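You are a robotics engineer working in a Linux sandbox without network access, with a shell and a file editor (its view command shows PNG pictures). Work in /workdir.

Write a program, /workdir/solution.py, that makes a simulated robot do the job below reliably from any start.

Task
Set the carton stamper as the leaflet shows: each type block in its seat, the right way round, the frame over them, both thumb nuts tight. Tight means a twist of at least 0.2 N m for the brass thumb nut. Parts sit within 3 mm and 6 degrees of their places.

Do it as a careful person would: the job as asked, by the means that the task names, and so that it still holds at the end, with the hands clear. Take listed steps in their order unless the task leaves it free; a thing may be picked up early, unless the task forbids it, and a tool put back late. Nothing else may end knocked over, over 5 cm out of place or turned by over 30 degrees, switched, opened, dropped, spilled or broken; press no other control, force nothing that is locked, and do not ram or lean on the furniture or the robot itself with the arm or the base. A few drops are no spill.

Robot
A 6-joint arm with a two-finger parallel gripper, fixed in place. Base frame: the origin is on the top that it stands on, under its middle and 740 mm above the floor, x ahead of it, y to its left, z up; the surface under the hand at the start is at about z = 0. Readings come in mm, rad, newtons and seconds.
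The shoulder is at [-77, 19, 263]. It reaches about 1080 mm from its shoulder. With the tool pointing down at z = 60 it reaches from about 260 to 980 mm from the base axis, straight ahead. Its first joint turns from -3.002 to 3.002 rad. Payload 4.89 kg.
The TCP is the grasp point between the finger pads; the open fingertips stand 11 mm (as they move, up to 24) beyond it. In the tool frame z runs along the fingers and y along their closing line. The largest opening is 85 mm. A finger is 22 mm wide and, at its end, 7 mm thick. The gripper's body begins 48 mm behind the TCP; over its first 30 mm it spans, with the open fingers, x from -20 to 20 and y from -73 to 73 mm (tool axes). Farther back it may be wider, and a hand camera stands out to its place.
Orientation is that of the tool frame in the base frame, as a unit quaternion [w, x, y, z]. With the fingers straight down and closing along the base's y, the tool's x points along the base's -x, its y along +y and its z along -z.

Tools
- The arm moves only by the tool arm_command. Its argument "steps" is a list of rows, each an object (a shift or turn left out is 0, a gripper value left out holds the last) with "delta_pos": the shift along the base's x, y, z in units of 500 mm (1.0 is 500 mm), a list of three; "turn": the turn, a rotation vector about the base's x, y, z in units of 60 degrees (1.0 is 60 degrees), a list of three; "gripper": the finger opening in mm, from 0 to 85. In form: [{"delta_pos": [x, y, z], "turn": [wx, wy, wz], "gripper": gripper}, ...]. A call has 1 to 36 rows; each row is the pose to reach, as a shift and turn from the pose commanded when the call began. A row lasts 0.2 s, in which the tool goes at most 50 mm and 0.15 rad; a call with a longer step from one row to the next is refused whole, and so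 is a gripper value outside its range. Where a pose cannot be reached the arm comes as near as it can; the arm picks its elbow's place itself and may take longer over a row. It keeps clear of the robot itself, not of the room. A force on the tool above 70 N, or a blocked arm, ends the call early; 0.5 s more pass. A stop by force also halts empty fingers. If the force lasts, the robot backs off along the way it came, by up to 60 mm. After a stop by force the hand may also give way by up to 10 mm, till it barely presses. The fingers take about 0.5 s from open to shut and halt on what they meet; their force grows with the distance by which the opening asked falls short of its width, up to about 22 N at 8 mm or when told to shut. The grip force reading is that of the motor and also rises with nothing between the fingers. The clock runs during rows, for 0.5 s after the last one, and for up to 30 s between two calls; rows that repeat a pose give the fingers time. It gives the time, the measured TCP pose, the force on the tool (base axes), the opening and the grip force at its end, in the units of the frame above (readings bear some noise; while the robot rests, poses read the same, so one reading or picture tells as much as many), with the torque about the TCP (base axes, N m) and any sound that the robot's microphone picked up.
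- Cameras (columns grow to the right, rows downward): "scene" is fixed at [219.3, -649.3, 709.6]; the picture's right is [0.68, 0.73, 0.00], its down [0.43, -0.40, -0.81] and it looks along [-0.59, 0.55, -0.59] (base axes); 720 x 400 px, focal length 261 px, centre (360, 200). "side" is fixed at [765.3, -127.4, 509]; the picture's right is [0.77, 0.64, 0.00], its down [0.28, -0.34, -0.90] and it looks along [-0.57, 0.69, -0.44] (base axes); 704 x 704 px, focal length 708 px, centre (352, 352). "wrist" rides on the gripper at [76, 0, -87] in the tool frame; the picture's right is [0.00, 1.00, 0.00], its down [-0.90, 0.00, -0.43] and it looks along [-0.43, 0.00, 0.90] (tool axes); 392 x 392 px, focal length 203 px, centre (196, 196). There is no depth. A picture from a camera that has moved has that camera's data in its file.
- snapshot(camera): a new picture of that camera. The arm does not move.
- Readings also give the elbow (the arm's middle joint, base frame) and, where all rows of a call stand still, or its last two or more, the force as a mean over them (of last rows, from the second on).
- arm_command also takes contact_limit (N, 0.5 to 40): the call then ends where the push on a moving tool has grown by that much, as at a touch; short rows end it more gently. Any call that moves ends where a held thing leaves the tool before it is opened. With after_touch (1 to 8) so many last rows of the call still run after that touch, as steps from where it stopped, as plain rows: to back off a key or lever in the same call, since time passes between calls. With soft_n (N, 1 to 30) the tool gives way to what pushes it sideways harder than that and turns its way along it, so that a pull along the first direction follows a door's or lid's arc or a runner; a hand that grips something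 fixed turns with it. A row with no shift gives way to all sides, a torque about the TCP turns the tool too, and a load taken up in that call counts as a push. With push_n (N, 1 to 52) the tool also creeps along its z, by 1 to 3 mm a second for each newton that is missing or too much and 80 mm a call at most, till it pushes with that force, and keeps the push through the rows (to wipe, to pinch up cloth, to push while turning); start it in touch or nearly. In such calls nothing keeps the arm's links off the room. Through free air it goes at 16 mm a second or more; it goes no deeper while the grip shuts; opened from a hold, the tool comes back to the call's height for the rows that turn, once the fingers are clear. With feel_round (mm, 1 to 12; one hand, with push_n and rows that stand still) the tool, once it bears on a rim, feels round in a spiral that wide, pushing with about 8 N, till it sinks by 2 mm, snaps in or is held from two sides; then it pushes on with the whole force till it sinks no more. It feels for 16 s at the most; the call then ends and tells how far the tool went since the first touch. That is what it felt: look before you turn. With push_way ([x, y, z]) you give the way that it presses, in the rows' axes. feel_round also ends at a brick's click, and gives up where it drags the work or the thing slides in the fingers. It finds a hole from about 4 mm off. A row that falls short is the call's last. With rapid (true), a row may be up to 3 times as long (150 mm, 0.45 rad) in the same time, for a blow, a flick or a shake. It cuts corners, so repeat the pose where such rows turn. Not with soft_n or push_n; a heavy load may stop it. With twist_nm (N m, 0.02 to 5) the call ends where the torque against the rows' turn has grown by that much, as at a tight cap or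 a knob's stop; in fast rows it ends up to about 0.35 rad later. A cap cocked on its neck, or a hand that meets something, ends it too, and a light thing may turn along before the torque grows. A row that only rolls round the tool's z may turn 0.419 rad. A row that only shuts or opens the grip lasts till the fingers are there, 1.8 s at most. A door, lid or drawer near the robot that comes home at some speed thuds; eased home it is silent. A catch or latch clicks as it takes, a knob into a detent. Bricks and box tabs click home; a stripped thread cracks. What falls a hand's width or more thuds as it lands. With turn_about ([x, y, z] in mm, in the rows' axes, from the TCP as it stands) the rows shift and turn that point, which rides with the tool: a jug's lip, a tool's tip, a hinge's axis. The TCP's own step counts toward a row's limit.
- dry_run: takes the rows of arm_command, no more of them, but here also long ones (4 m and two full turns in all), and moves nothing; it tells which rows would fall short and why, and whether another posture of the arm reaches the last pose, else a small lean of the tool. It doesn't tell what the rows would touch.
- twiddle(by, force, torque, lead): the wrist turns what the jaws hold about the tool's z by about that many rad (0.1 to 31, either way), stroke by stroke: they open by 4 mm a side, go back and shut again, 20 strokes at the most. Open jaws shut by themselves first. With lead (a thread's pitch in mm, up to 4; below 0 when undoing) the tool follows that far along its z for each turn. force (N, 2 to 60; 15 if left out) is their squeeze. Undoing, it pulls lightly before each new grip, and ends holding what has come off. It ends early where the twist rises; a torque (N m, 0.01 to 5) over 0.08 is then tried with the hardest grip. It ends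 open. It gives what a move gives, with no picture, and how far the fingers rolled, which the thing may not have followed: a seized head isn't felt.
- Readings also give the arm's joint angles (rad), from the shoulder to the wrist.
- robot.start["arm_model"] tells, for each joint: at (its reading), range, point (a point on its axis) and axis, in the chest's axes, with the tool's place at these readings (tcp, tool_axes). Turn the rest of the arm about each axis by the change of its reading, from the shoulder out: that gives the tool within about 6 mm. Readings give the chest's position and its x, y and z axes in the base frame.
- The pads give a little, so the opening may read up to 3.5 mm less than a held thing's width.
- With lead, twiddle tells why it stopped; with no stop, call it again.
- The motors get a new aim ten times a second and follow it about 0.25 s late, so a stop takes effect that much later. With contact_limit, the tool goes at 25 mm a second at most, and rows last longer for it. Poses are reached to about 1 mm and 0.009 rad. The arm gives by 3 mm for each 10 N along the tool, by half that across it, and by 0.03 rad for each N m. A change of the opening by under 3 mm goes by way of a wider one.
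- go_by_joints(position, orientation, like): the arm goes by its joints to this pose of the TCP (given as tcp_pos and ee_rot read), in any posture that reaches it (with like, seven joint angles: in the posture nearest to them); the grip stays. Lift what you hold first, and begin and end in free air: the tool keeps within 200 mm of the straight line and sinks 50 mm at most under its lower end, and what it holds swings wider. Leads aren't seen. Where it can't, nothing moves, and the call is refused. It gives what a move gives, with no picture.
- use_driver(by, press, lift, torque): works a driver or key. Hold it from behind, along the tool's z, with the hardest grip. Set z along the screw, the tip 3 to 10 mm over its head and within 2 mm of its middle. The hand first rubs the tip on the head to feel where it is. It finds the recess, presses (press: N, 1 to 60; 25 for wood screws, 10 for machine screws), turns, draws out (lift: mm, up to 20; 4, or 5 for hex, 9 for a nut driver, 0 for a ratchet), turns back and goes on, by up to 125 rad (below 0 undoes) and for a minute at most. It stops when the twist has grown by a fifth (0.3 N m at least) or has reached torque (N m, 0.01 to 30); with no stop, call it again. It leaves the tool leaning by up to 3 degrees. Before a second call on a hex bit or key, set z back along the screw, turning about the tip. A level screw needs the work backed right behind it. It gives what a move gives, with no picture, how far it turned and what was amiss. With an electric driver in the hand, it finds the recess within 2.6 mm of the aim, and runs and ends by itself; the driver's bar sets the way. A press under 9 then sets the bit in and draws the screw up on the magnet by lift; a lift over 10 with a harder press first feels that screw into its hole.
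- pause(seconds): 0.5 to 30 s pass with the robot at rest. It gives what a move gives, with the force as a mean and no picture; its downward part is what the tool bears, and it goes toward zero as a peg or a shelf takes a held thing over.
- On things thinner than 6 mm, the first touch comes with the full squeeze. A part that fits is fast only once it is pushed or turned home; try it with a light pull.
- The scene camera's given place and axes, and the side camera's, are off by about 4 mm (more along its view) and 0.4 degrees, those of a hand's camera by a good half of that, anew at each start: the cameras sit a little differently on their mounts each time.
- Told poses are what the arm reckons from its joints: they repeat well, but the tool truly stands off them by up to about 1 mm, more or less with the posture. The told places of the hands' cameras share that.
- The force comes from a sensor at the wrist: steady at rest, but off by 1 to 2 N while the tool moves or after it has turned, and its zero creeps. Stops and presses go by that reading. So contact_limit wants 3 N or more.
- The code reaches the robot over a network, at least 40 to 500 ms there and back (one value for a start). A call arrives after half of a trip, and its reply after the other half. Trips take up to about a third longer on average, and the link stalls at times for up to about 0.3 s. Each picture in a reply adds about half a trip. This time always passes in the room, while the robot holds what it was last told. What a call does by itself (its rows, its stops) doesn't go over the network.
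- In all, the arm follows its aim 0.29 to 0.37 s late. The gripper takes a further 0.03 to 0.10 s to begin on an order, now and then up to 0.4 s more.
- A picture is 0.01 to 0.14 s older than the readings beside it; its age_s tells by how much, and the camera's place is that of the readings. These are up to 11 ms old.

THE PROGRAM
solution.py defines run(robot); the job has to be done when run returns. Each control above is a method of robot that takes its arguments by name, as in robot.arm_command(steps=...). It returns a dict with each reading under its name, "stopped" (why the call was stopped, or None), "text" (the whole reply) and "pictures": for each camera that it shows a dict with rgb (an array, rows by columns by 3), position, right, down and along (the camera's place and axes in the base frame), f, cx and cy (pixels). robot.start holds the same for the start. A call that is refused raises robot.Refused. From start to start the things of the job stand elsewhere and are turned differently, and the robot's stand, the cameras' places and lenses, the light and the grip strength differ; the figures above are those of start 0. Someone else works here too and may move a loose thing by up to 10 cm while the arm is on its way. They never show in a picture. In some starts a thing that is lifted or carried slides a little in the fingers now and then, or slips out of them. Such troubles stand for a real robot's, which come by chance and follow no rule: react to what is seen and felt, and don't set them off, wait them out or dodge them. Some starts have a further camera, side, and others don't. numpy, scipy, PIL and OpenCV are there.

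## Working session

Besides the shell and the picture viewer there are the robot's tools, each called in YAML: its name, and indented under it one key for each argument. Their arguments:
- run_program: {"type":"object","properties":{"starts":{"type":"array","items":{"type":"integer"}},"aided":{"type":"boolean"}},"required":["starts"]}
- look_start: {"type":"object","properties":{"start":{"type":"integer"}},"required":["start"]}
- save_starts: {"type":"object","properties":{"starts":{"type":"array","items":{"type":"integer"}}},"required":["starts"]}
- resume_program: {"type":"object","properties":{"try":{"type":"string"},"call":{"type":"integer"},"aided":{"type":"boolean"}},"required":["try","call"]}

Start 0 reads:
time_s: 0.0
tcp_pos: [-11.3, 474.3, 349.6]
ee_rot: [0.0, 0.0, 1.0, 0.0]
contact_force: [0.0, 0.0, 0.0]
ft_torque: [0.0, 0.0, 0.0]
grip_width: 85.1
finger_force: 0.1
joint angles: [1.436, -0.047, 0.0, 1.864, 1.819, 1.571, 1.436]
elbow: [50.0, -18.9, 687.9]
chest position: [0.1, 0.1, 263.0]
chest axes: [[1.0, -0.0002, 0.0], [0.0002, 1.0, 0.0], [0.0, 0.0, 1.0]]
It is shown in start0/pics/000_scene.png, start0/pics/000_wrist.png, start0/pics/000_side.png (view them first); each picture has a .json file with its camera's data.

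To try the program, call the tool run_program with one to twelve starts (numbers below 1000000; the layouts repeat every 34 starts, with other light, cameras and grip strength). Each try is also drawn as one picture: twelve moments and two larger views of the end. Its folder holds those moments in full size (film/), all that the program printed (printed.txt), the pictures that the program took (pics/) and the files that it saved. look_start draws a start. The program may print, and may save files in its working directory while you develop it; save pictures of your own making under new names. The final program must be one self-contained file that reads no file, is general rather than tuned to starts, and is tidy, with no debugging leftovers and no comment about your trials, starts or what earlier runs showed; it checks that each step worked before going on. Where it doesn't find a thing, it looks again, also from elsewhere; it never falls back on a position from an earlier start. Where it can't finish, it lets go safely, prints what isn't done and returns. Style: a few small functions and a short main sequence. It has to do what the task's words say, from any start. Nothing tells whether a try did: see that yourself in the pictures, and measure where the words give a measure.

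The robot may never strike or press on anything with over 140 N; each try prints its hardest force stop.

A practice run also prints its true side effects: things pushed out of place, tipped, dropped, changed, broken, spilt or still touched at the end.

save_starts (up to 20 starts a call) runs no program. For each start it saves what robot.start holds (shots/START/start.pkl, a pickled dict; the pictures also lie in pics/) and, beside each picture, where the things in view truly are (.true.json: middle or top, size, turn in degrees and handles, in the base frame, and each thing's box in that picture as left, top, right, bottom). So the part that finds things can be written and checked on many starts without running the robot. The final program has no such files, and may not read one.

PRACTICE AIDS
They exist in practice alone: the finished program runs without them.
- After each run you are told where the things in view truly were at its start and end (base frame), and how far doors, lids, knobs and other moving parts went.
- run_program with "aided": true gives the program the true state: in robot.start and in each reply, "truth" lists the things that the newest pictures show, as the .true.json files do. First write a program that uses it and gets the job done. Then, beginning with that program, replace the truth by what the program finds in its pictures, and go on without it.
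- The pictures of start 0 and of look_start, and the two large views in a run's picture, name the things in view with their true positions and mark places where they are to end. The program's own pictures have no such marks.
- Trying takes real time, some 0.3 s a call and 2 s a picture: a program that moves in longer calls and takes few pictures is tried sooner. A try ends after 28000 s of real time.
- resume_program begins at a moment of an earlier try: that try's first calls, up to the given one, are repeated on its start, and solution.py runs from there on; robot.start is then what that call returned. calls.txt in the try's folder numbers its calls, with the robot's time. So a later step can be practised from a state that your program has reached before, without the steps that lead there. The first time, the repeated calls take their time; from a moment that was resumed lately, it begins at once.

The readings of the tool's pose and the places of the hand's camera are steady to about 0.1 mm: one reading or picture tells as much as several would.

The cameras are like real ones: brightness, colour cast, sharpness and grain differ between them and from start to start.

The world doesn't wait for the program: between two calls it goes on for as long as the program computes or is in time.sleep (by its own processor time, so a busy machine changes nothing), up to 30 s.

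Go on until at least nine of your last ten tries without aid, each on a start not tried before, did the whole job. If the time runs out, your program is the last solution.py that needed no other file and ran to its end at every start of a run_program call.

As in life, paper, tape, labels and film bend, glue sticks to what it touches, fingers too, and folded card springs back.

```bash
cd /workdir; ls -laR . | head -50; cat start0/pics/*.json; nproc; python3 -V
```

```text
.:
total 16
drwxr-xr-x  4 agent agent 4096 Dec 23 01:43 .
drwxr-xr-x 22 root  root  4096 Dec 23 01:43 ..
drwxr-xr-x  2 agent agent 4096 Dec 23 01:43 pics
drwxr-xr-x  3 agent agent 4096 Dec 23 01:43 start0

./pics:
total 8
drwxr-xr-x 2 agent agent 4096 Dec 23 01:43 .
drwxr-xr-x 4 agent agent 4096 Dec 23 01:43 ..

./start0:
total 12
drwxr-xr-x 3 agent agent 4096 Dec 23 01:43 .
drwxr-xr-x 4 agent agent 4096 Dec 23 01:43 ..
drwxr-xr-x 2 agent agent 4096 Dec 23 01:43 pics

./start0/pics:
total 1408
drwxr-xr-x 2 agent agent   4096 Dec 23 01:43 .
drwxr-xr-x 3 agent agent   4096 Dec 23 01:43 ..
-rw-r--r-- 1 agent agent    193 Jan  1  1970 000_scene.json
-rw-r--r-- 1 agent agent 450656 Jan  1  1970 000_scene.png
-rw-r--r-- 1 agent agent    192 Jan  1  1970 000_side.json
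-rw-r--r-- 1 agent agent 705289 Jan  1  1970 000_side.png
-rw-r--r-- 1 agent agent    190 Jan  1  1970 000_wrist.json
-rw-r--r-- 1 agent agent 255636 Jan  1  1970 000_wrist.png
{"position": [219.3, -649.3, 709.6], "right": [0.68, 0.7332, 0.0], "down": [0.4338, -0.4024, -0.8062], "along": [-0.5911, 0.5482, -0.5917], "f": 261.3, "cx": 360.0, "cy": 200.0, "age_s": 0.108}{"position": [765.3, -127.4, 509.0], "right": [0.7719, 0.6357, 0.0], "down": [0.2816, -0.342, -0.8965], "along": [-0.5699, 0.6921, -0.443], "f": 708.4, "cx": 352.0, "cy": 352.0, "age_s": 0.12}{"position": [-86.7, 474.1, 436.7], "right": [0.001, 1.0, 0.001], "down": [0.9028, -0.0014, 0.4301], "along": [0.4301, 0.0005, -0.9028], "f": 203.3, "cx": 196.0, "cy": 196.0, "age_s": 0.113}2
Python 3.13.15
```

View /workdir/start0/pics/000_scene.png

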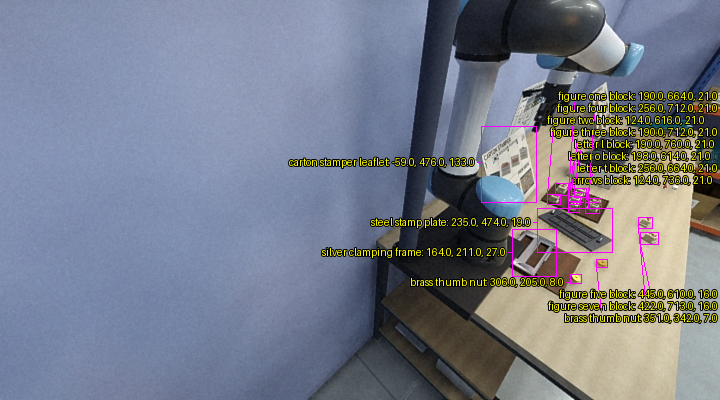

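View /workdir/start0/pics/000_wrist.png

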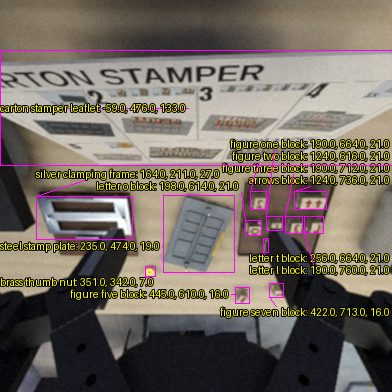

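View /workdir/start0/pics/000_side.png

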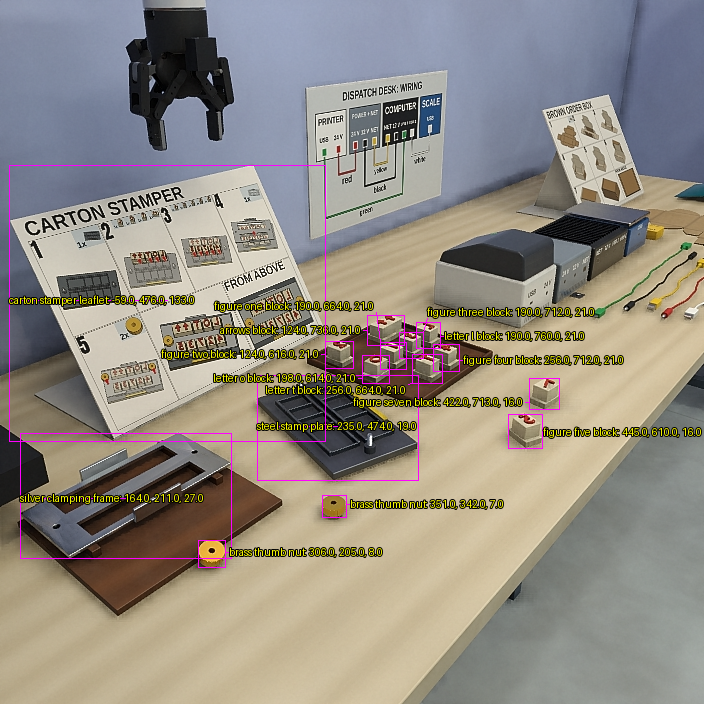

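save_starts:
  starts: [0,1,2,3,4,5,6,7,8,9,10,11,12,13,14,15,16,17,18,19]

```text
shots/0: start.pkl, pics/000_scene.true.json, pics/000_wrist.true.json, pics/000_side.true.json
shots/1: start.pkl, pics/000_scene.true.json, pics/000_wrist.true.json, pics/000_side.true.json
shots/2: start.pkl, pics/000_scene.true.json, pics/000_wrist.true.json, pics/000_side.true.json
shots/3: start.pkl, pics/000_scene.true.json, pics/000_wrist.true.json, pics/000_side.true.json
shots/4: start.pkl, pics/000_scene.true.json, pics/000_wrist.true.json, pics/000_side.true.json
shots/5: start.pkl, pics/000_scene.true.json, pics/000_wrist.true.json, pics/000_side.true.json
shots/6: start.pkl, pics/000_scene.true.json, pics/000_wrist.true.json, pics/000_side.true.json
shots/7: start.pkl, pics/000_scene.true.json, pics/000_wrist.true.json, pics/000_side.true.json
shots/8: start.pkl, pics/000_scene.true.json, pics/000_wrist.true.json, pics/000_side.true.json
shots/9: start.pkl, pics/000_scene.true.json, pics/000_wrist.true.json, pics/000_side.true.json
shots/10: start.pkl, pics/000_scene.true.json, pics/000_wrist.true.json, pics/000_side.true.json
shots/11: start.pkl, pics/000_scene.true.json, pics/000_wrist.true.json, pics/000_side.true.json
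shots/12: start.pkl, pics/000_scene.true.json, pics/000_wrist.true.json, pics/000_side.true.json
shots/13: start.pkl, pics/000_scene.true.json, pics/000_wrist.true.json, pics/000_side.true.json
shots/14: start.pkl, pics/000_scene.true.json, pics/000_wrist.true.json, pics/000_side.true.json
shots/15: start.pkl, pics/000_scene.true.json, pics/000_wrist.true.json, pics/000_side.true.json
shots/16: start.pkl, pics/000_scene.true.json, pics/000_wrist.true.json, pics/000_side.true.json
shots/17: start.pkl, pics/000_scene.true.json, pics/000_wrist.true.json, pics/000_side.true.json
shots/18: start.pkl, pics/000_scene.true.json, pics/000_wrist.true.json, pics/000_side.true.json
shots/19: start.pkl, pics/000_scene.true.json, pics/000_wrist.true.json, pics/000_side.true.json
```

```bash
cd /workdir; ls -R shots | head -40; cat shots/0/pics/*side*true.json; python3 -c "
import pickle
d=pickle.load(open('shots/0/start.pkl','rb'))
for k,v in d.items():
    if k!='pictures': print(k,v)
print({k:{a:(b.shape if a=='rgb' else b) for a,b in v.items()} for k,v in d['pictures'].items()})
"; pip list 2>/dev/null
```

```text
shots:
0
1
10
11
12
13
14
15
16
17
18
19
2
3
4
5
6
7
8
9

shots/0:
pics
start.pkl

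shots/0/pics:
000_scene.json
000_scene.png
000_scene.true.json
000_side.json
000_side.png
000_side.true.json
000_wrist.json
000_wrist.png
000_wrist.true.json

shots/1:
pics
start.pkl
{"time_s": 0.0, "things": [{"name": "steel stamp plate", "centre": [235.0, 474.0, 19.0], "size": [210.0, 124.0, 37.0], "yaw": 162.0, "tilt": 0, "foot_top_z": [0.0, 37.0], "box": [257, 375, 418, 480]}, {"name": "arrows block", "centre": [124.0, 736.0, 21.0], "size": [55.0, 36.0, 31.0], "yaw": 90.0, "tilt": 0, "foot_top_z": [5.0, 36.0], "box": [367, 315, 404, 345]}, {"name": "letter t block", "centre": [256.0, 664.0, 21.0], "size": [26.0, 36.0, 31.0], "yaw": 90.0, "tilt": 0, "foot_top_z": [5.0, 36.0], "box": [412, 354, 442, 383]}, {"name": "letter o block", "centre": [198.0, 614.0, 21.0], "size": [26.0, 36.0, 31.0], "yaw": 3.0, "tilt": 0, "foot_top_z": [5.0, 36.0], "box": [362, 355, 389, 383]}, {"name": "letter l block", "centre": [190.0, 760.0, 21.0], "size": [26.0, 36.0, 31.0], "yaw": 90.0, "tilt": 0, "foot_top_z": [5.0, 36.0], "box": [416, 322, 440, 348]}, {"name": "figure five block", "centre": [445.0, 610.0, 16.0], "size": [26.0, 36.0, 31.0], "yaw": 66.0, "tilt": 0, "foot_top_z": [0.0, 31.0], "box": [508, 414, 542, 448]}, {"name": "figure three block", "centre": [190.0, 712.0, 21.0], "size": [26.0, 36.0, 31.0], "yaw": 90.0, "tilt": 0, "foot_top_z": [5.0, 36.0], "box": [399, 332, 423, 358]}, {"name": "figure seven block", "centre": [422.0, 713.0, 16.0], "size": [26.0, 36.0, 31.0], "yaw": -7.0, "tilt": 0, "foot_top_z": [0.0, 31.0], "box": [529, 378, 559, 409]}, {"name": "figure two block", "centre": [124.0, 616.0, 21.0], "size": [26.0, 36.0, 31.0], "yaw": 90.0, "tilt": 0, "foot_top_z": [5.0, 36.0], "box": [325, 341, 353, 368]}, {"name": "figure four block", "centre": [256.0, 712.0, 21.0], "size":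 [26.0, 36.0, 31.0], "yaw": 90.0, "tilt": 0, "foot_top_z": [5.0, 36.0], "box": [433, 344, 459, 371]}, {"name": "silver clamping frame", "centre": [164.0, 211.0, 27.0], "size": [206.0, 108.0, 17.0], "yaw": 89.0, "tilt": 0, "foot_top_z": [18.0, 35.0], "box": [20, 433, 231, 558]}, {"name": "brass thumb nut", "centre": [306.0, 205.0, 8.0], "size": [26.0, 26.0, 13.0], "yaw": -60.0, "tilt": 16, "foot_top_z": [-3.0, 19.0], "box": [198, 540, 225, 567]}, {"name": "brass thumb nut", "centre": [351.0, 342.0, 7.0], "size": [26.0, 26.0, 13.0], "yaw": 53.0, "tilt": 0, "foot_top_z": [0.0, 13.0], "box": [322, 495, 346, 517]}, {"name": "carton stamper leaflet", "centre": [-59.0, 476.0, 133.0], "size": [420.0, 193.0, 265.0], "yaw": 91.0, "tilt": 0, "foot_top_z": [0.0, 265.0], "box": [9, 165, 325, 441]}, {"name": "figure one block", "centre": [190.0, 664.0, 21.0], "size": [26.0, 36.0, 31.0], "yaw": 90.0, "tilt": 0, "foot_top_z": [5.0, 36.0], "box": [380, 342, 406, 369]}]}stopped None
text time_s: 0.0
tcp_pos: [-11.3, 474.3, 349.6]
ee_rot: [0.0, 0.0, 1.0, 0.0]
contact_force: [0.0, 0.0, 0.0]
ft_torque: [0.0, 0.0, 0.0]
grip_width: 85.1
finger_force: 0.1
joint angles: [1.436, -0.047, 0.0, 1.864, 1.819, 1.571, 1.436]
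elbow: [50.0, -18.9, 687.9]
chest position: [0.1, 0.1, 263.0]
chest axes: [[1.0, -0.0002, 0.0], [0.0002, 1.0, 0.0], [0.0, 0.0, 1.0]]
time_s 0.0
tcp_pos [-11.3, 474.3, 349.6]
ee_rot [0.0, 0.0, 1.0, 0.0]
contact_force [0.0, 0.0, 0.0]
ft_torque [0.0, 0.0, 0.0]
grip_width 85.1
finger_force 0.1
joint angles [1.436, -0.047, 0.0, 1.864, 1.819, 1.571, 1.436]
elbow [50.0, -18.9, 687.9]
chest position [0.1, 0.1, 263.0]
chest axes [[1.0, -0.0002, 0.0], [0.0002, 1.0, 0.0], [0.0, 0.0, 1.0]]
arm_model {'at': [1.43693, -0.0466, 0.0, 1.86436, 1.81846, 1.5708, 1.43676], 'range': [[-2.96706, 2.96706], [-1.65806, 1.95477], [0.0, 0.0], [0.03491, 2.86234], [-1.15192, 4.76475], [-2.96706, 2.96706], [-3.05433, 3.05433]], 'point': [[60.0, 0.0, 0.0], [-76.8, 18.4, 0.0], [-76.8, 18.4, 0.0], [50.4, -18.7, 424.6], [101.1, 358.0, 328.8], [-24.7, 375.0, 328.8], [-11.4, 474.1, 228.9]], 'axis': [[0.0, 0.0, 1.0], [-0.9911, 0.1335, 0.0], [0.0, 0.0, 0.0], [-0.9911, 0.1335, 0.0], [0.9911, -0.1335, 0.0], [-0.1335, -0.9911, -0.0008], [0.0, 0.0009, -1.0]], 'slides': [False, False, False, False, False, False, False], 'tcp': [-11.4, 474.3, 86.8], 'tool_axes': [[-1.0, -0.0001, 0.0], [-0.0001, 1.0, 0.0009], [0.0, 0.0009, -1.0]]}
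{'scene': {'position': array([ 219.3, -649.3,  709.6]), 'right': array([0.68  , 0.7332, 0.    ]), 'down': array([ 0.4338, -0.4024, -0.8062]), 'along': array([-0.5911,  0.5482, -0.5917]), 'f': 261.3, 'cx': 360.0, 'cy': 200.0, 'age_s': 0.108, 'rgb': (400, 720, 3)}, 'wrist': {'position': array([-86.7, 474.1, 436.7]), 'right': array([0.001, 1.   , 0.001]), 'down': array([ 0.9028, -0.0014,  0.4301]), 'along': array([ 4.301e-01,  5.000e-04, -9.028e-01]), 'f': 203.3, 'cx': 196.0, 'cy': 196.0, 'age_s': 0.113, 'rgb': (392, 392, 3)}, 'side': {'position': array([ 765.3, -127.4,  509. ]), 'right': array([0.7719, 0.6357, 0.    ]), 'down': array([ 0.2816, -0.342 , -0.8965]), 'along': array([-0.5699,  0.6921, -0.443 ]), 'f': 708.4, 'cx': 352.0, 'cy': 352.0, 'age_s': 0.12, 'rgb': (704, 704, 3)}}
```

save_starts:
  starts: [20,21,22,23,24,25,26,27,28,29,30,31,32,33,34,35,36,37,68,69]

```text
shots/20: start.pkl, pics/000_scene.true.json, pics/000_wrist.true.json, pics/000_side.true.json
shots/21: start.pkl, pics/000_scene.true.json, pics/000_wrist.true.json, pics/000_side.true.json
shots/22: start.pkl, pics/000_scene.true.json, pics/000_wrist.true.json, pics/000_side.true.json
shots/23: start.pkl, pics/000_scene.true.json, pics/000_wrist.true.json, pics/000_side.true.json
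shots/24: start.pkl, pics/000_scene.true.json, pics/000_wrist.true.json, pics/000_side.true.json
shots/25: start.pkl, pics/000_scene.true.json, pics/000_wrist.true.json, pics/000_side.true.json
shots/26: start.pkl, pics/000_scene.true.json, pics/000_wrist.true.json, pics/000_side.true.json
shots/27: start.pkl, pics/000_scene.true.json, pics/000_wrist.true.json, pics/000_side.true.json
shots/28: start.pkl, pics/000_scene.true.json, pics/000_wrist.true.json, pics/000_side.true.json
shots/29: start.pkl, pics/000_scene.true.json, pics/000_wrist.true.json, pics/000_side.true.json
shots/30: start.pkl, pics/000_scene.true.json, pics/000_wrist.true.json, pics/000_side.true.json
shots/31: start.pkl, pics/000_scene.true.json, pics/000_wrist.true.json, pics/000_side.true.json
shots/32: start.pkl, pics/000_scene.true.json, pics/000_wrist.true.json, pics/000_side.true.json
shots/33: start.pkl, pics/000_scene.true.json, pics/000_wrist.true.json, pics/000_side.true.json
shots/34: start.pkl, pics/000_scene.true.json, pics/000_wrist.true.json, pics/000_side.true.json
shots/35: start.pkl, pics/000_scene.true.json, pics/000_wrist.true.json, pics/000_side.true.json
shots/36: start.pkl, pics/000_scene.true.json, pics/000_wrist.true.json, pics/000_side.true.json
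shots/37: start.pkl, pics/000_scene.true.json, pics/000_wrist.true.json, pics/000_side.true.json
shots/68: start.pkl, pics/000_scene.true.json, pics/000_wrist.true.json, pics/000_side.true.json
shots/69: start.pkl, pics/000_scene.true.json, pics/000_wrist.true.json, pics/000_side.true.json
```

```bash
cd /workdir; cat > tools_list.py <<'E'
import pickle,json,glob,os
import numpy as np
for s in sorted(int(x) for x in os.listdir('shots')):
    d=pickle.load(open(f'shots/{s}/start.pkl','rb'))
    th={}
    for f in glob.glob(f'shots/{s}/pics/*.true.json'):
        for t in json.load(open(f))['things']:
            th[(t['name'],tuple(t['centre']))]=t
    print('START',s,d['tcp_pos'],d['ee_rot'],d['chest position'],{k:(np.round(v['position']).tolist(),v['f'],v['rgb'].shape[:2]) for k,v in d['pictures'].items()})
    print('    '+'; '.join(f"{t['name'].replace(' block','').replace('figure ','').replace('letter ','')} {[int(c) for c in t['centre']]} {int(t['yaw'])}"+(f" tilt{t['tilt']}" if t['tilt'] else '') for k,t in sorted(th.items())))
E
python3 tools_list.py
```

```text
START 0 [-11.3, 474.3, 349.6] [0.0, 0.0, 1.0, 0.0] [0.1, 0.1, 263.0] {'scene': ([219.0, -649.0, 710.0], 261.3, (400, 720)), 'wrist': ([-87.0, 474.0, 437.0], 203.3, (392, 392)), 'side': ([765.0, -127.0, 509.0], 708.4, (704, 704))}
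    arrows [124, 736, 21] 90; brass thumb nut [306, 205, 8] -60 tilt16; brass thumb nut [351, 342, 7] 53; carton stamper leaflet [-59, 476, 133] 91; five [445, 610, 16] 66; four [256, 712, 21] 90; one [190, 664, 21] 90; seven [422, 713, 16] -7; three [190, 712, 21] 90; two [124, 616, 21] 90; l [190, 760, 21] 90; o [198, 614, 21] 3; t [256, 664, 21] 90; silver clamping frame [164, 211, 27] 89; steel stamp plate [235, 474, 19] 162
START 1 [616.7, 224.8, 336.9] [0.0, 0.0, 1.0, 0.0] [-1.4, 0.3, 263.3] {'scene': ([51.0, 500.0, 709.0], 237.3, (400, 720)), 'wrist': ([541.0, 225.0, 424.0], 203.3, (392, 392)), 'side': ([289.0, 1345.0, 449.0], 645.7, (704, 704))}
    arrows [-50, 728, 16] -21; brass thumb nut [389, 207, 7] -49; brass thumb nut [400, 311, 7] 134; five [254, 616, 21] 90; four [254, 712, 21] 90; seven [254, 760, 21] 90; three [188, 712, 21] 90; two [122, 616, 21] 90; l [188, 760, 21] 90; o [188, 616, 21] 90; t [254, 664, 21] 90; silver clamping frame [159, 213, 27] 90; steel stamp plate [205, 448, 19] -15
START 2 [-59.5, 593.0, 348.4] [0.0, 0.001, 1.0, 0.0] [0.1, 0.0, 263.1] {'scene': ([399.0, 650.0, 709.0], 251.6, (400, 720)), 'wrist': ([-135.0, 593.0, 436.0], 203.3, (392, 392)), 'side': ([672.0, -644.0, 368.0], 967.1, (704, 704))}
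    arrows [96, 703, 21] 75; brass thumb nut [249, 154, 15] -47; brass thumb nut [372, 266, 7] -140; carton stamper leaflet [-93, 492, 133] 91; five [359, 523, 16] -86; four [239, 720, 21] 90; one [174, 672, 21] 90; seven [341, 810, 16] -11; three [173, 720, 21] 90; two [61, 474, 16] 90; l [173, 768, 21] 90; o [215, 619, 21] -55; t [423, 528, 16] 175; silver clamping frame [155, 199, 27] 91; steel stamp plate [220, 450, 19] 90; wooden type tray [173, 696, 6] 90
START 3 [331.9, 452.9, 308.5] [0.0, 0.001, 1.0, 0.001] [0.1, -0.0, 263.2] {'scene': ([51.0, 650.0, 549.0], 249.1, (400, 720)), 'wrist': ([256.0, 453.0, 395.0], 203.3, (392, 392)), 'side': ([335.0, 1264.0, 412.0], 727.6, (704, 704))}
    arrows [124, 736, 21] 90; brass thumb nut [272, 293, 15] -163; brass thumb nut [355, 162, 7] 65; five [342, 625, 16] 145; four [237, 708, 21] 5; one [190, 664, 21] 90; seven [413, 749, 16] -154; three [190, 712, 21] 90; two [124, 616, 21] 90; l [190, 760, 21] 90; o [190, 616, 21] 90; t [256, 664, 21] 90; silver clamping frame [162, 210, 27] 90; steel stamp plate [183, 438, 19] 156; wooden parts board [200, 210, 9] 90; wooden type tray [190, 688, 6] 90
START 4 [302.8, 372.4, 296.8] [0.0, 0.0, 1.0, 0.0] [-0.2, 0.0, 263.1] {'scene': ([50.0, 650.0, 709.0], 269.9, (400, 720)), 'wrist': ([227.0, 372.0, 384.0], 203.3, (392, 392)), 'side': ([839.0, 1090.0, 497.0], 790.5, (704, 704))}
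    arrows [75, 805, 16] -137; brass thumb nut [344, 262, 7] 176; brass thumb nut [400, 308, 7] 44; carton stamper leaflet [-92, 402, 133] 92; five [256, 622, 21] 82; four [270, 717, 21] 82; one [198, 679, 21] 82; seven [276, 765, 21] 82; three [144, 749, 21] 8; two [67, 529, 16] 94; l [203, 780, 21] -174; o [191, 632, 21] 82; t [263, 670, 21] 82; silver clamping frame [158, 195, 27] 88; steel stamp plate [217, 452, 19] 94; wooden parts board [196, 194, 9] 88
START 5 [138.0, 631.6, 252.5] [-0.002, -0.001, 1.0, -0.002] [0.0, -0.1, 262.9] {'scene': ([400.0, 500.0, 549.0], 266.0, (400, 720)), 'wrist': ([63.0, 632.0, 340.0], 203.3, (392, 392)), 'side': ([596.0, -309.0, 548.0], 904.9, (704, 704))}
    arrows [26, 759, 16] 101; brass thumb nut [266, 269, 15] -90; brass thumb nut [409, 362, 7] 0; carton stamper leaflet [-75, 457, 133] 98; five [375, 625, 16] 4; four [256, 712, 21] 90; one [190, 664, 21] 90; seven [256, 760, 21] 90; three [144, 740, 21] 3; two [110, 637, 21] -108; l [190, 760, 21] 90; o [190, 616, 21] 90; t [256, 664, 21] 90; silver clamping frame [166, 199, 27] 90; steel stamp plate [255, 439, 19] 159; wooden type tray [190, 688, 6] 90
START 6 [415.6, 399.9, 341.2] [0.0, 0.001, 1.0, 0.0] [-0.1, 0.1, 263.2] {'scene': ([220.0, 650.0, 709.0], 275.5, (400, 720)), 'wrist': ([340.0, 400.0, 428.0], 203.3, (392, 392)), 'side': ([668.0, 1212.0, 344.0], 638.4, (704, 704))}
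    arrows [116, 750, 21] 90; brass thumb nut [292, 298, 15] 140; brass thumb nut [302, 159, 10] -10 tilt42; five [400, 582, 16] -83; four [248, 726, 21] 90; seven [248, 774, 21] 90; three [182, 726, 21] 90; two [61, 465, 16] -124; l [182, 774, 21] 90; o [181, 630, 21] 90; t [248, 678, 21] 90; silver clamping frame [162, 210, 27] 90; steel stamp plate [371, 432, 19] -158; wooden parts board [200, 210, 9] 90
START 7 [276.5, 488.2, 271.8] [0.0, 0.001, 1.0, -0.001] [0.0, 0.1, 262.9] {'scene': ([51.0, 650.0, 549.0], 285.4, (400, 720)), 'wrist': ([201.0, 488.0, 359.0], 203.3, (392, 392)), 'side': ([581.0, 1182.0, 518.0], 710.0, (704, 704))}
    arrows [107, 749, 21] 89; brass thumb nut [324, 306, 7] -138; brass thumb nut [384, 297, 7] 102; carton stamper leaflet [-72, 500, 133] 84; five [344, 602, 16] 167; four [238, 723, 21] 89; one [172, 676, 21] 89; seven [239, 771, 21] 89; three [172, 724, 21] 89; two [109, 366, 16] 88; l [173, 772, 21] 89; o [171, 628, 21] 89; t [238, 675, 21] 89; silver clamping frame [162, 210, 27] 90; steel stamp plate [312, 448, 19] -175; wooden type tray [172, 700, 6] 89
START 8 [237.1, 602.4, 348.7] [0.0, 0.001, 1.0, 0.0] [-0.1, -0.1, 263.1] {'scene': ([50.0, 500.0, 709.0], 214.5, (400, 720)), 'wrist': ([161.0, 602.0, 436.0], 203.3, (392, 392)), 'side': ([409.0, 1231.0, 454.0], 677.0, (704, 704))}
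    arrows [124, 736, 21] 90; brass thumb nut [379, 411, 7] -89; brass thumb nut [385, 166, 7] -77; five [342, 505, 16] 171; four [327, 679, 16] 72; one [190, 664, 21] 90; seven [342, 737, 16] -126; three [190, 712, 21] 90; two [134, 644, 21] 180; l [241, 727, 21] -163; o [237, 617, 21] 3; t [256, 664, 21] 90; silver clamping frame [157, 206, 27] 89; steel stamp plate [160, 445, 19] -80; wooden type tray [190, 688, 6] 90
START 9 [386.0, 267.0, 251.0] [0.0, 0.002, 1.0, 0.002] [0.1, 0.1, 263.0] {'scene': ([220.0, 650.0, 549.0], 214.5, (400, 720)), 'wrist': ([310.0, 267.0, 338.0], 203.3, (392, 392)), 'side': ([629.0, 1200.0, 433.0], 662.7, (704, 704))}
    arrows [124, 736, 21] 90; brass thumb nut [396, 174, 7] -122; brass thumb nut [400, 332, 7] -92; five [256, 616, 21] 90; four [388, 708, 16] -180; seven [268, 738, 21] -151; three [190, 712, 21] 90; two [70, 560, 16] 109; l [190, 760, 21] 90; o [167, 563, 16] -179; t [256, 664, 21] 90; silver clamping frame [162, 210, 27] 90; steel stamp plate [221, 432, 19] 170; wooden parts board [200, 210, 9] 90
START 10 [-138.3, 362.0, 282.1] [-0.001, 0.001, 1.0, 0.0] [0.2, 0.2, 263.1] {'scene': ([400.0, 649.0, 709.0], 214.5, (400, 720)), 'wrist': ([-214.0, 362.0, 369.0], 203.3, (392, 392)), 'side': ([511.0, -331.0, 431.0], 728.4, (704, 704))}
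    arrows [111, 749, 21] 89; brass thumb nut [289, 308, 15] 106; brass thumb nut [345, 248, 7] 79; carton stamper leaflet [-65, 389, 133] 95; five [425, 524, 16] 11; four [243, 723, 21] 89; seven [244, 771, 21] 89; three [177, 724, 21] 89; two [103, 426, 16] 160; l [178, 772, 21] 89; o [175, 628, 21] 89; t [242, 675, 21] 89; silver clamping frame [160, 219, 27] 88; steel stamp plate [220, 450, 19] 90
START 11 [299.6, 465.6, 342.7] [0.0, 0.001, 1.0, 0.0] [0.1, -0.0, 262.9] {'scene': ([221.0, -650.0, 710.0], 223.5, (400, 720)), 'wrist': ([224.0, 466.0, 430.0], 203.3, (392, 392)), 'side': ([1042.0, -528.0, 400.0], 967.1, (704, 704))}
    arrows [118, 765, 21] -179; brass thumb nut [302, 315, 10] 109 tilt45; brass thumb nut [393, 266, 7] -21; carton stamper leaflet [-50, 406, 133] 95; five [340, 591, 16] -82; four [256, 712, 21] 90; one [190, 664, 21] 90; seven [256, 760, 21] 90; three [190, 712, 21] 90; two [135, 523, 16] -9; l [190, 771, 21] 91; o [206, 571, 16] -92; t [256, 664, 21] 90; silver clamping frame [162, 210, 27] 90; steel stamp plate [350, 455, 19] 3; wooden type tray [190, 688, 6] 90
START 12 [105.2, 638.2, 219.9] [0.0, 0.001, 1.0, 0.0] [-0.0, 0.1, 263.0] {'scene': ([400.0, 650.0, 549.0], 255.8, (400, 720)), 'wrist': ([29.0, 639.0, 307.0], 203.3, (392, 392)), 'side': ([743.0, -612.0, 675.0], 967.1, (704, 704))}
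    arrows [124, 736, 21] 90; brass thumb nut [240, 309, 15] 16; brass thumb nut [383, 200, 7] 5; carton stamper leaflet [-62, 399, 133] 95; five [256, 616, 21] 90; four [372, 714, 16] -61; one [190, 664, 21] 90; seven [239, 736, 21] -164; three [190, 712, 21] 90; two [155, 454, 16] -13; l [190, 760, 21] 90; o [190, 616, 21] 90; t [452, 566, 16] -36; silver clamping frame [156, 202, 27] 97; steel stamp plate [271, 457, 19] -98; wooden type tray [190, 688, 6] 90
START 13 [407.2, 421.6, 280.9] [0.001, 0.001, 1.0, 0.0] [-0.2, 0.0, 263.1] {'scene': ([220.0, 650.0, 549.0], 214.5, (400, 720)), 'wrist': ([331.0, 422.0, 368.0], 203.3, (392, 392)), 'side': ([943.0, 1372.0, 638.0], 967.1, (704, 704))}
    arrows [-41, 733, 16] -109; brass thumb nut [248, 227, 15] 33; brass thumb nut [402, 222, 7] -40; five [233, 542, 16] -77; four [268, 712, 21] 87; one [200, 668, 21] 87; seven [271, 760, 21] 87; three [203, 716, 21] 87; two [79, 543, 16] -136; l [205, 764, 21] 87; o [150, 624, 21] 166; t [266, 664, 21] 87; silver clamping frame [159, 204, 27] 88; steel stamp plate [192, 418, 19] -168; wooden parts board [197, 202, 9] 88; wooden type tray [201, 692, 6] 87
START 14 [112.1, 637.0, 257.7] [0.0, 0.0, 1.0, 0.0] [0.1, 0.1, 263.0] {'scene': ([399.0, 500.0, 549.0], 332.3, (400, 720)), 'wrist': ([37.0, 637.0, 345.0], 203.3, (392, 392)), 'side': ([800.0, 1053.0, 540.0], 829.5, (704, 704))}
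    arrows [3, 740, 16] 72; brass thumb nut [304, 339, 7] 160; brass thumb nut [338, 223, 7] 105; carton stamper leaflet [-72, 471, 133] 91; five [261, 624, 21] 90; four [262, 720, 21] 90; one [196, 673, 21] 90; seven [262, 768, 21] 90; three [142, 709, 21] -58; two [103, 556, 16] 21; l [190, 775, 21] 75; o [195, 625, 21] 90; t [262, 672, 21] 90; silver clamping frame [162, 210, 27] 90; steel stamp plate [192, 451, 19] 1; wooden type tray [196, 697, 6] 90
START 15 [105.2, 550.8, 348.3] [0.0, 0.001, 1.0, 0.0] [-0.1, 0.0, 263.2] {'scene': ([399.0, 650.0, 709.0], 247.3, (400, 720)), 'wrist': ([30.0, 551.0, 435.0], 203.3, (392, 392)), 'side': ([1003.0, -436.0, 519.0], 967.1, (704, 704))}
    arrows [117, 711, 21] 117; brass thumb nut [269, 145, 15] 167; brass thumb nut [397, 314, 7] -44; carton stamper leaflet [-77, 411, 133] 92; five [249, 602, 21] -108; four [245, 706, 21] 88; one [177, 660, 21] 88; seven [390, 772, 16] -29; three [179, 708, 21] 88; two [99, 623, 21] 103; l [220, 757, 21] -1; o [175, 612, 21] 88; t [373, 654, 16] -149; silver clamping frame [164, 200, 27] 94; steel stamp plate [221, 451, 19] 93; wooden type tray [178, 684, 6] 88
START 16 [35.5, 645.8, 254.7] [-0.001, 0.001, 1.0, 0.0] [0.0, 0.1, 263.0] {'scene': ([399.0, 650.0, 709.0], 292.6, (400, 720)), 'wrist': ([-40.0, 646.0, 342.0], 203.3, (392, 392)), 'side': ([659.0, -244.0, 506.0], 790.9, (704, 704))}
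    arrows [119, 749, 21] 88; brass thumb nut [354, 179, 7] -36; brass thumb nut [378, 370, 7] -162; carton stamper leaflet [-62, 428, 133] 89; five [352, 601, 16] 41; four [250, 721, 21] 88; one [183, 675, 21] 88; seven [252, 769, 21] 88; three [184, 723, 21] 88; two [107, 626, 21] 125; l [186, 771, 21] 88; o [181, 627, 21] 88; t [259, 668, 21] 132; silver clamping frame [163, 205, 27] 83; steel stamp plate [191, 458, 19] 93; wooden type tray [184, 699, 6] 88
START 17 [353.4, 521.9, 241.2] [0.0, 0.0, 1.0, 0.001] [0.0, 0.0, 263.1] {'scene': ([50.0, 500.0, 709.0], 294.2, (400, 720)), 'wrist': ([278.0, 522.0, 328.0], 203.3, (392, 392)), 'side': ([980.0, -486.0, 443.0], 967.1, (704, 704))}
    arrows [124, 736, 21] 90; brass thumb nut [339, 210, 7] -4; brass thumb nut [386, 291, 7] 50; five [256, 616, 21] 90; four [256, 712, 21] 90; one [190, 664, 21] 90; seven [256, 760, 21] 90; three [190, 712, 21] 90; two [65, 587, 16] -12; l [190, 760, 21] 90; o [183, 513, 16] 12; t [256, 664, 21] 90; silver clamping frame [162, 214, 27] 84; steel stamp plate [317, 452, 19] 83; wooden parts board [200, 210, 9] 84; wooden type tray [190, 688, 6] 90
START 18 [-120.2, 368.5, 349.6] [0.0, 0.0, 1.0, 0.0] [-0.1, 0.3, 263.2] {'scene': ([50.0, 500.0, 709.0], 251.2, (400, 720)), 'wrist': ([-196.0, 369.0, 436.0], 203.3, (392, 392)), 'side': ([567.0, 1210.0, 331.0], 771.2, (704, 704))}
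    arrows [118, 756, 21] 87; brass thumb nut [303, 157, 10] -11 tilt40; brass thumb nut [335, 217, 7] -156; carton stamper leaflet [-80, 390, 133] 89; five [383, 602, 16] -104; four [249, 726, 21] 87; seven [395, 741, 16] 120; three [183, 729, 21] 87; two [112, 662, 21] 32; l [185, 777, 21] 87; o [179, 633, 21] 87; t [451, 603, 16] 128; silver clamping frame [162, 210, 27] 90; steel stamp plate [272, 445, 19] 144
START 19 [-85.8, 378.3, 220.0] [0.0, 0.001, 1.0, 0.0] [0.1, 0.0, 263.0] {'scene': ([50.0, 500.0, 549.0], 269.2, (400, 720)), 'wrist': ([-162.0, 378.0, 306.0], 203.3, (392, 392)), 'side': ([492.0, 1227.0, 349.0], 743.9, (704, 704))}
    arrows [131, 745, 21] 92; brass thumb nut [252, 179, 15] -39; brass thumb nut [404, 345, 7] 174; carton stamper leaflet [-107, 431, 133] 86; five [266, 629, 21] 92; four [263, 725, 21] 92; seven [262, 773, 21] 92; three [198, 723, 21] 92; two [124, 415, 16] 170; l [196, 771, 21] 92; o [142, 509, 16] -32; t [265, 677, 21] 92; silver clamping frame [162, 210, 27] 90; steel stamp plate [301, 484, 19] 14; wooden parts board [200, 210, 9] 90
START 20 [376.5, 220.3, 270.8] [0.0, 0.001, 1.0, 0.0] [0.0, -0.1, 263.0] {'scene': ([50.0, 649.0, 549.0], 214.5, (400, 720)), 'wrist': ([301.0, 220.0, 358.0], 203.3, (392, 392)), 'side': ([774.0, 1161.0, 483.0], 836.8, (704, 704))}
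    arrows [101, 746, 21] 95; brass thumb nut [288, 185, 15] -2; brass thumb nut [308, 262, 7] 159; five [338, 603, 16] 100; four [391, 723, 16] 114; seven [231, 780, 21] 95; three [169, 727, 21] 95; two [124, 636, 21] 68; l [165, 775, 21] 95; o [176, 631, 21] 95; t [440, 613, 16] 87; silver clamping frame [162, 210, 27] 90; steel stamp plate [267, 456, 19] -31; wooden parts board [200, 210, 9] 90
START 21 [436.9, 401.1, 243.9] [0.0, 0.001, 1.0, 0.0] [-0.1, 0.1, 263.0] {'scene': ([50.0, 650.0, 549.0], 214.5, (400, 720)), 'wrist': ([361.0, 401.0, 331.0], 203.3, (392, 392)), 'side': ([1292.0, -291.0, 550.0], 967.1, (704, 704))}
    arrows [16, 752, 16] 72; brass thumb nut [246, 177, 15] 76; brass thumb nut [400, 294, 7] 99; five [338, 659, 16] 152; four [235, 717, 21] 96; one [190, 664, 21] 90; seven [256, 760, 21] 90; three [170, 714, 21] 170; two [135, 648, 21] -165; l [190, 760, 21] 90; o [190, 616, 21] 90; t [256, 664, 21] 90; silver clamping frame [162, 210, 27] 90; steel stamp plate [379, 492, 19] -180; wooden parts board [200, 210, 9] 90; wooden type tray [190, 688, 6] 90
START 22 [221.3, 608.0, 329.5] [0.0, 0.001, 1.0, 0.0] [0.1, 0.0, 263.0] {'scene': ([399.0, 650.0, 549.0], 275.3, (400, 720)), 'wrist': ([146.0, 608.0, 416.0], 203.3, (392, 392)), 'side': ([832.0, 990.0, 422.0], 811.3, (704, 704))}
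    arrows [124, 736, 21] 90; brass thumb nut [304, 285, 8] -14 tilt15; brass thumb nut [306, 137, 8] -4 tilt13; carton stamper leaflet [-93, 490, 133] 81; five [340, 582, 16] -18; four [256, 712, 21] 90; one [190, 664, 21] 90; seven [323, 777, 16] -36; three [190, 712, 21] 90; two [131, 623, 21] -104; l [190, 760, 21] 90; o [190, 616, 21] 90; t [256, 664, 21] 90; silver clamping frame [162, 210, 27] 90; steel stamp plate [172, 446, 19] 37; wooden type tray [190, 688, 6] 90
START 23 [89.6, 465.8, 350.0] [0.0, 0.001, 1.0, 0.0] [0.0, 0.1, 263.0] {'scene': ([399.0, 650.0, 549.0], 248.9, (400, 720)), 'wrist': ([14.0, 466.0, 437.0], 203.3, (392, 392)), 'side': ([820.0, -204.0, 386.0], 712.5, (704, 704))}
    arrows [65, 748, 16] 125; brass thumb nut [310, 248, 7] 5; brass thumb nut [360, 176, 7] 167; carton stamper leaflet [-65, 398, 133] 100; five [262, 627, 21] 86; four [269, 722, 21] 86; one [200, 679, 21] 86; seven [272, 770, 21] 86; three [203, 727, 21] 86; two [144, 655, 21] -77; l [206, 775, 21] 86; o [197, 631, 21] 86; t [278, 673, 21] -165; silver clamping frame [156, 210, 27] 87; steel stamp plate [242, 453, 19] -30; wooden type tray [201, 703, 6] 86
START 24 [582.8, 233.1, 348.3] [0.0, 0.0, 1.0, 0.0] [-1.4, 0.2, 263.2] {'scene': ([400.0, 500.0, 709.0], 255.0, (400, 720)), 'wrist': ([508.0, 233.0, 435.0], 203.3, (392, 392)), 'side': ([680.0, 1161.0, 425.0], 802.5, (704, 704))}
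    arrows [122, 736, 21] 90; brass thumb nut [266, 265, 15] -96; brass thumb nut [274, 98, 15] -94; five [376, 613, 16] 97; four [254, 712, 21] 90; seven [447, 706, 16] 168; three [188, 712, 21] 90; two [122, 616, 21] 90; l [188, 760, 21] 90; o [188, 616, 21] 90; t [268, 665, 21] -143; silver clamping frame [159, 207, 27] 84; steel stamp plate [246, 456, 19] -36
START 25 [407.5, 422.4, 245.1] [0.0, 0.001, 1.0, 0.0] [-0.1, 0.1, 262.8] {'scene': ([51.0, 500.0, 549.0], 265.7, (400, 720)), 'wrist': ([332.0, 423.0, 332.0], 203.3, (392, 392)), 'side': ([707.0, 1161.0, 359.0], 793.4, (704, 704))}
    arrows [175, 619, 21] 63; brass thumb nut [244, 132, 15] -80; brass thumb nut [348, 362, 7] -131; five [380, 603, 16] -8; four [333, 753, 16] -86; one [214, 688, 21] 180; seven [118, 754, 21] 180; three [166, 688, 21] 180; two [104, 543, 16] 56; l [118, 688, 21] 180; o [262, 688, 21] 180; t [214, 754, 21] 180; silver clamping frame [162, 210, 27] 90; steel stamp plate [218, 449, 19] 93; wooden parts board [200, 210, 9] 90; wooden type tray [190, 688, 6] 180
START 26 [302.0, 399.7, 299.4] [-0.001, 0.0, 1.0, -0.001] [0.0, -0.1, 263.2] {'scene': ([400.0, 650.0, 549.0], 257.9, (400, 720)), 'wrist': ([226.0, 400.0, 387.0], 203.3, (392, 392)), 'side': ([482.0, 1217.0, 429.0], 783.9, (704, 704))}
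    arrows [124, 736, 21] 90; brass thumb nut [301, 307, 15] 174; brass thumb nut [356, 254, 7] 159; carton stamper leaflet [-70, 419, 133] 86; five [392, 585, 16] 122; four [256, 712, 21] 90; one [190, 664, 21] 90; seven [370, 714, 16] -65; three [190, 712, 21] 90; two [124, 616, 21] 90; l [190, 760, 21] 90; o [177, 613, 21] -57; t [254, 641, 21] 118; silver clamping frame [165, 219, 27] 86; steel stamp plate [277, 466, 19] -176; wooden parts board [203, 216, 9] 86
START 27 [-17.3, 473.6, 348.6] [0.0, 0.001, 1.0, 0.0] [-0.1, -0.1, 263.0] {'scene': ([399.0, -499.0, 550.0], 214.5, (400, 720)), 'wrist': ([-93.0, 474.0, 436.0], 203.3, (392, 392)), 'side': ([748.0, -216.0, 447.0], 699.1, (704, 704))}
    arrows [124, 736, 21] 90; brass thumb nut [285, 142, 15] 50; brass thumb nut [340, 353, 7] -12; carton stamper leaflet [-106, 479, 133] 82; five [361, 594, 16] 94; four [330, 687, 16] 126; one [190, 664, 21] 90; seven [256, 760, 21] 90; three [190, 712, 21] 90; two [64, 476, 16] 16; l [190, 760, 21] 90; o [154, 614, 21] 22; t [258, 676, 21] -36; silver clamping frame [158, 202, 27] 95; steel stamp plate [213, 456, 19] 86
START 28 [292.9, 552.2, 319.0] [0.0, 0.001, 1.0, -0.001] [0.1, 0.2, 263.0] {'scene': ([400.0, -499.0, 709.0], 239.4, (400, 720)), 'wrist': ([217.0, 552.0, 406.0], 203.3, (392, 392)), 'side': ([698.0, -272.0, 472.0], 652.3, (704, 704))}
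    arrows [111, 728, 21] -180; brass thumb nut [348, 263, 7] 28; brass thumb nut [393, 160, 7] 27; five [244, 540, 16] 0; four [248, 747, 21] -162; one [175, 674, 21] 86; seven [391, 730, 16] -105; three [179, 722, 21] 86; two [171, 556, 16] 75; l [182, 770, 21] 86; o [172, 626, 21] 86; t [444, 630, 16] 146; silver clamping frame [155, 200, 27] 96; steel stamp plate [387, 472, 19] -171; wooden type tray [177, 698, 6] 86
START 29 [349.7, 287.0, 342.8] [0.0, 0.001, 1.0, 0.0] [-0.1, 0.1, 263.1] {'scene': ([50.0, 500.0, 709.0], 276.9, (400, 720)), 'wrist': ([274.0, 287.0, 430.0], 203.3, (392, 392)), 'side': ([618.0, -334.0, 319.0], 781.8, (704, 704))}
    arrows [101, 733, 21] 95; brass thumb nut [265, 154, 15] -42; brass thumb nut [367, 226, 7] -97; five [415, 591, 16] -104; four [235, 720, 21] 95; seven [231, 768, 21] 95; three [169, 715, 21] 95; two [85, 544, 16] -94; l [165, 763, 21] 95; o [177, 619, 21] 95; t [239, 672, 21] 95; silver clamping frame [155, 194, 27] 88; steel stamp plate [296, 444, 19] 153; wooden parts board [193, 192, 9] 88
START 30 [121.6, 459.7, 327.6] [0.0, -0.001, 1.0, -0.001] [0.0, -0.1, 263.1] {'scene': ([220.0, 650.0, 709.0], 264.7, (400, 720)), 'wrist': ([46.0, 460.0, 415.0], 203.3, (392, 392)), 'side': ([781.0, 1093.0, 468.0], 748.3, (704, 704))}
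    arrows [102, 690, 21] -88; brass thumb nut [256, 160, 15] 29; brass thumb nut [342, 250, 7] 97; carton stamper leaflet [-105, 409, 133] 84; five [450, 520, 16] -155; four [387, 634, 16] -160; one [181, 667, 21] 97; seven [436, 706, 16] -91; three [175, 714, 21] 97; two [131, 612, 21] 64; l [169, 762, 21] 97; o [187, 619, 21] 97; t [247, 675, 21] 97; silver clamping frame [162, 210, 27] 90; steel stamp plate [272, 445, 19] 163; wooden type tray [178, 690, 6] 97
START 31 [196.3, 616.2, 286.0] [0.0, 0.001, 1.0, 0.0] [0.1, 0.1, 263.2] {'scene': ([400.0, 650.0, 549.0], 243.3, (400, 720)), 'wrist': ([121.0, 616.0, 373.0], 203.3, (392, 392)), 'side': ([755.0, 1094.0, 431.0], 729.3, (704, 704))}
    arrows [107, 685, 21] -95; brass thumb nut [348, 244, 7] -148; brass thumb nut [395, 323, 7] -139; carton stamper leaflet [-104, 479, 133] 83; five [249, 627, 21] 94; four [340, 709, 16] -25; one [180, 670, 21] 94; seven [239, 771, 21] 94; three [177, 718, 21] 94; two [68, 428, 16] 137; l [173, 766, 21] 94; o [183, 622, 21] 94; t [415, 620, 16] 149; silver clamping frame [162, 210, 27] 90; steel stamp plate [309, 479, 19] -169; wooden type tray [178, 694, 6] 94
START 32 [-33.8, 386.1, 244.1] [0.001, 0.0, 1.0, -0.001] [-0.1, 0.2, 263.0] {'scene': ([50.0, 650.0, 709.0], 330.5, (400, 720)), 'wrist': ([-110.0, 386.0, 331.0], 203.3, (392, 392)), 'side': ([878.0, -561.0, 476.0], 967.1, (704, 704))}
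    arrows [124, 736, 21] 90; brass thumb nut [264, 143, 15] -162; brass thumb nut [364, 310, 7] -143; carton stamper leaflet [-86, 350, 133] 85; five [339, 596, 16] 51; four [256, 712, 21] 90; one [190, 664, 21] 90; seven [434, 746, 16] -138; three [190, 712, 21] 90; two [175, 444, 16] 24; l [190, 760, 21] 90; o [201, 606, 21] -86; t [256, 664, 21] 90; silver clamping frame [169, 200, 27] 84; steel stamp plate [329, 443, 19] 20; wooden parts board [207, 196, 9] 84
START 33 [-0.6, 456.7, 278.9] [0.0, -0.001, 1.0, 0.0] [0.1, -0.1, 263.0] {'scene': ([400.0, 649.0, 709.0], 273.5, (400, 720)), 'wrist': ([-77.0, 457.0, 366.0], 203.3, (392, 392)), 'side': ([948.0, 564.0, 413.0], 872.4, (704, 704))}
    arrows [157, 756, 16] 53; brass thumb nut [22, 257, 7] 41; brass thumb nut [89, 362, 7] 120; carton stamper leaflet [-126, 604, 133] 45; five [263, 537, 21] 45; four [331, 605, 21] 45; one [250, 618, 21] 45; seven [365, 639, 21] 45; three [255, 678, 21] 79; two [192, 652, 21] 125; l [318, 686, 21] 45; o [216, 584, 21] 45; t [297, 571, 21] 45; silver clamping frame [-123, 287, 27] 70; steel stamp plate [140, 494, 19] 135; wooden parts board [-88, 273, 9] 70
START 34 [-99.4, 611.6, 349.8] [0.0, 0.001, 1.0, 0.0] [-0.1, -0.1, 263.1] {'scene': ([400.0, 650.0, 549.0], 214.5, (400, 720)), 'wrist': ([-175.0, 612.0, 437.0], 203.3, (392, 392)), 'side': ([560.0, 1217.0, 311.0], 717.9, (704, 704))}
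    arrows [124, 736, 21] 90; brass thumb nut [306, 205, 8] -60 tilt16; brass thumb nut [351, 342, 7] 53; carton stamper leaflet [-59, 476, 133] 91; five [445, 610, 16] 66; four [256, 712, 21] 90; one [190, 664, 21] 90; seven [422, 713, 16] -7; three [190, 712, 21] 90; two [124, 616, 21] 90; l [190, 760, 21] 90; o [198, 614, 21] 3; t [256, 664, 21] 90; silver clamping frame [164, 211, 27] 89; steel stamp plate [235, 474, 19] 162
START 35 [616.5, 225.3, 336.3] [0.0, 0.0, 1.0, 0.0] [-1.5, 0.3, 263.2] {'scene': ([400.0, 650.0, 709.0], 214.5, (400, 720)), 'wrist': ([541.0, 225.0, 423.0], 203.3, (392, 392)), 'side': ([776.0, 1524.0, 673.0], 967.1, (704, 704))}
    arrows [-50, 728, 16] -21; brass thumb nut [389, 207, 7] -49; brass thumb nut [400, 311, 7] 134; five [254, 616, 21] 90; four [254, 712, 21] 90; seven [254, 760, 21] 90; three [188, 712, 21] 90; two [122, 616, 21] 90; l [188, 760, 21] 90; o [188, 616, 21] 90; t [254, 664, 21] 90; silver clamping frame [159, 213, 27] 90; steel stamp plate [205, 448, 19] -15
START 36 [550.7, 224.6, 243.0] [0.0, 0.0, 1.0, 0.0] [-1.5, 0.4, 263.2] {'scene': ([50.0, 650.0, 709.0], 214.5, (400, 720)), 'wrist': ([475.0, 225.0, 330.0], 203.3, (392, 392)), 'side': ([869.0, 1482.0, 412.0], 967.1, (704, 704))}
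    arrows [94, 703, 21] 75; brass thumb nut [247, 155, 15] -47; brass thumb nut [370, 267, 7] -140; five [356, 523, 16] -86; four [237, 721, 21] 90; seven [339, 811, 16] -11; three [171, 720, 21] 90; two [59, 474, 16] 91; l [171, 768, 21] 90; o [213, 619, 21] -55; t [421, 529, 16] 175; silver clamping frame [153, 200, 27] 91; steel stamp plate [218, 450, 19] 90; wooden parts board [191, 201, 9] 91
START 37 [80.1, 641.9, 338.0] [0.0, 0.001, 1.0, 0.0] [-0.1, -0.0, 263.0] {'scene': ([399.0, 650.0, 709.0], 288.3, (400, 720)), 'wrist': ([4.0, 642.0, 425.0], 203.3, (392, 392)), 'side': ([829.0, -102.0, 485.0], 696.7, (704, 704))}
    arrows [124, 736, 21] 90; brass thumb nut [272, 293, 15] -163; brass thumb nut [355, 162, 7] 65; carton stamper leaflet [-98, 426, 133] 99; five [342, 625, 16] 145; four [237, 708, 21] 5; one [190, 664, 21] 90; seven [413, 749, 16] -154; three [190, 712, 21] 90; two [124, 616, 21] 90; l [190, 760, 21] 90; o [190, 616, 21] 90; t [256, 664, 21] 90; silver clamping frame [162, 210, 27] 90; steel stamp plate [183, 438, 19] 156; wooden type tray [190, 688, 6] 90
START 68 [46.2, 645.3, 270.0] [0.0, 0.001, 1.0, 0.0] [-0.0, 0.1, 263.1] {'scene': ([221.0, -649.0, 550.0], 246.9, (400, 720)), 'wrist': ([-30.0, 645.0, 357.0], 203.3, (392, 392)), 'side': ([517.0, 1512.0, 640.0], 967.1, (704, 704))}
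    arrows [124, 736, 21] 90; brass thumb nut [306, 205, 8] -60 tilt16; brass thumb nut [351, 342, 7] 53; carton stamper leaflet [-59, 476, 133] 91; five [445, 610, 16] 66; four [256, 712, 21] 90; one [190, 664, 21] 90; seven [422, 713, 16] -7; three [190, 712, 21] 90; two [124, 616, 21] 90; l [190, 760, 21] 90; o [198, 614, 21] 3; t [256, 664, 21] 90; silver clamping frame [164, 211, 27] 89; steel stamp plate [235, 474, 19] 162; wooden type tray [190, 688, 6] 90
START 69 [436.2, 170.1, 313.1] [0.0, 0.0, 1.0, 0.0] [-1.5, 0.4, 262.9] {'scene': ([400.0, 500.0, 709.0], 262.1, (400, 720)), 'wrist': ([360.0, 170.0, 400.0], 203.3, (392, 392)), 'side': ([682.0, 1177.0, 402.0], 729.3, (704, 704))}
    arrows [-50, 728, 16] -21; brass thumb nut [389, 207, 7] -49; brass thumb nut [400, 311, 7] 134; five [254, 616, 21] 90; four [254, 712, 21] 90; seven [254, 760, 21] 90; three [188, 712, 21] 90; two [122, 616, 21] 90; l [188, 760, 21] 90; o [188, 616, 21] 90; t [254, 664, 21] 90; silver clamping frame [159, 213, 27] 90; steel stamp plate [205, 448, 19] -15; wooden parts board [197, 214, 9] 90
```

```bash
cd /workdir; mkdir -p v; python3 -c "
from PIL import Image
import pickle,numpy as np
def m(ss,cam,name,nc):
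    ims=[pickle.load(open(f'shots/{s}/start.pkl','rb'))['pictures'][cam]['rgb'] for s in ss]
    rows=[np.hstack(ims[i:i+nc]) for i in range(0,len(ims),nc)]
    Image.fromarray(np.vstack(rows)).save(name)
m([33,4,14,22],'side','v/a.png',2)
m(range(20),'wrist','v/b.png',5)
m([1,2,3,4,5,6,7,8,9,10,11,33],'scene','v/c.png',3)
"
```

```text
(no output)
```

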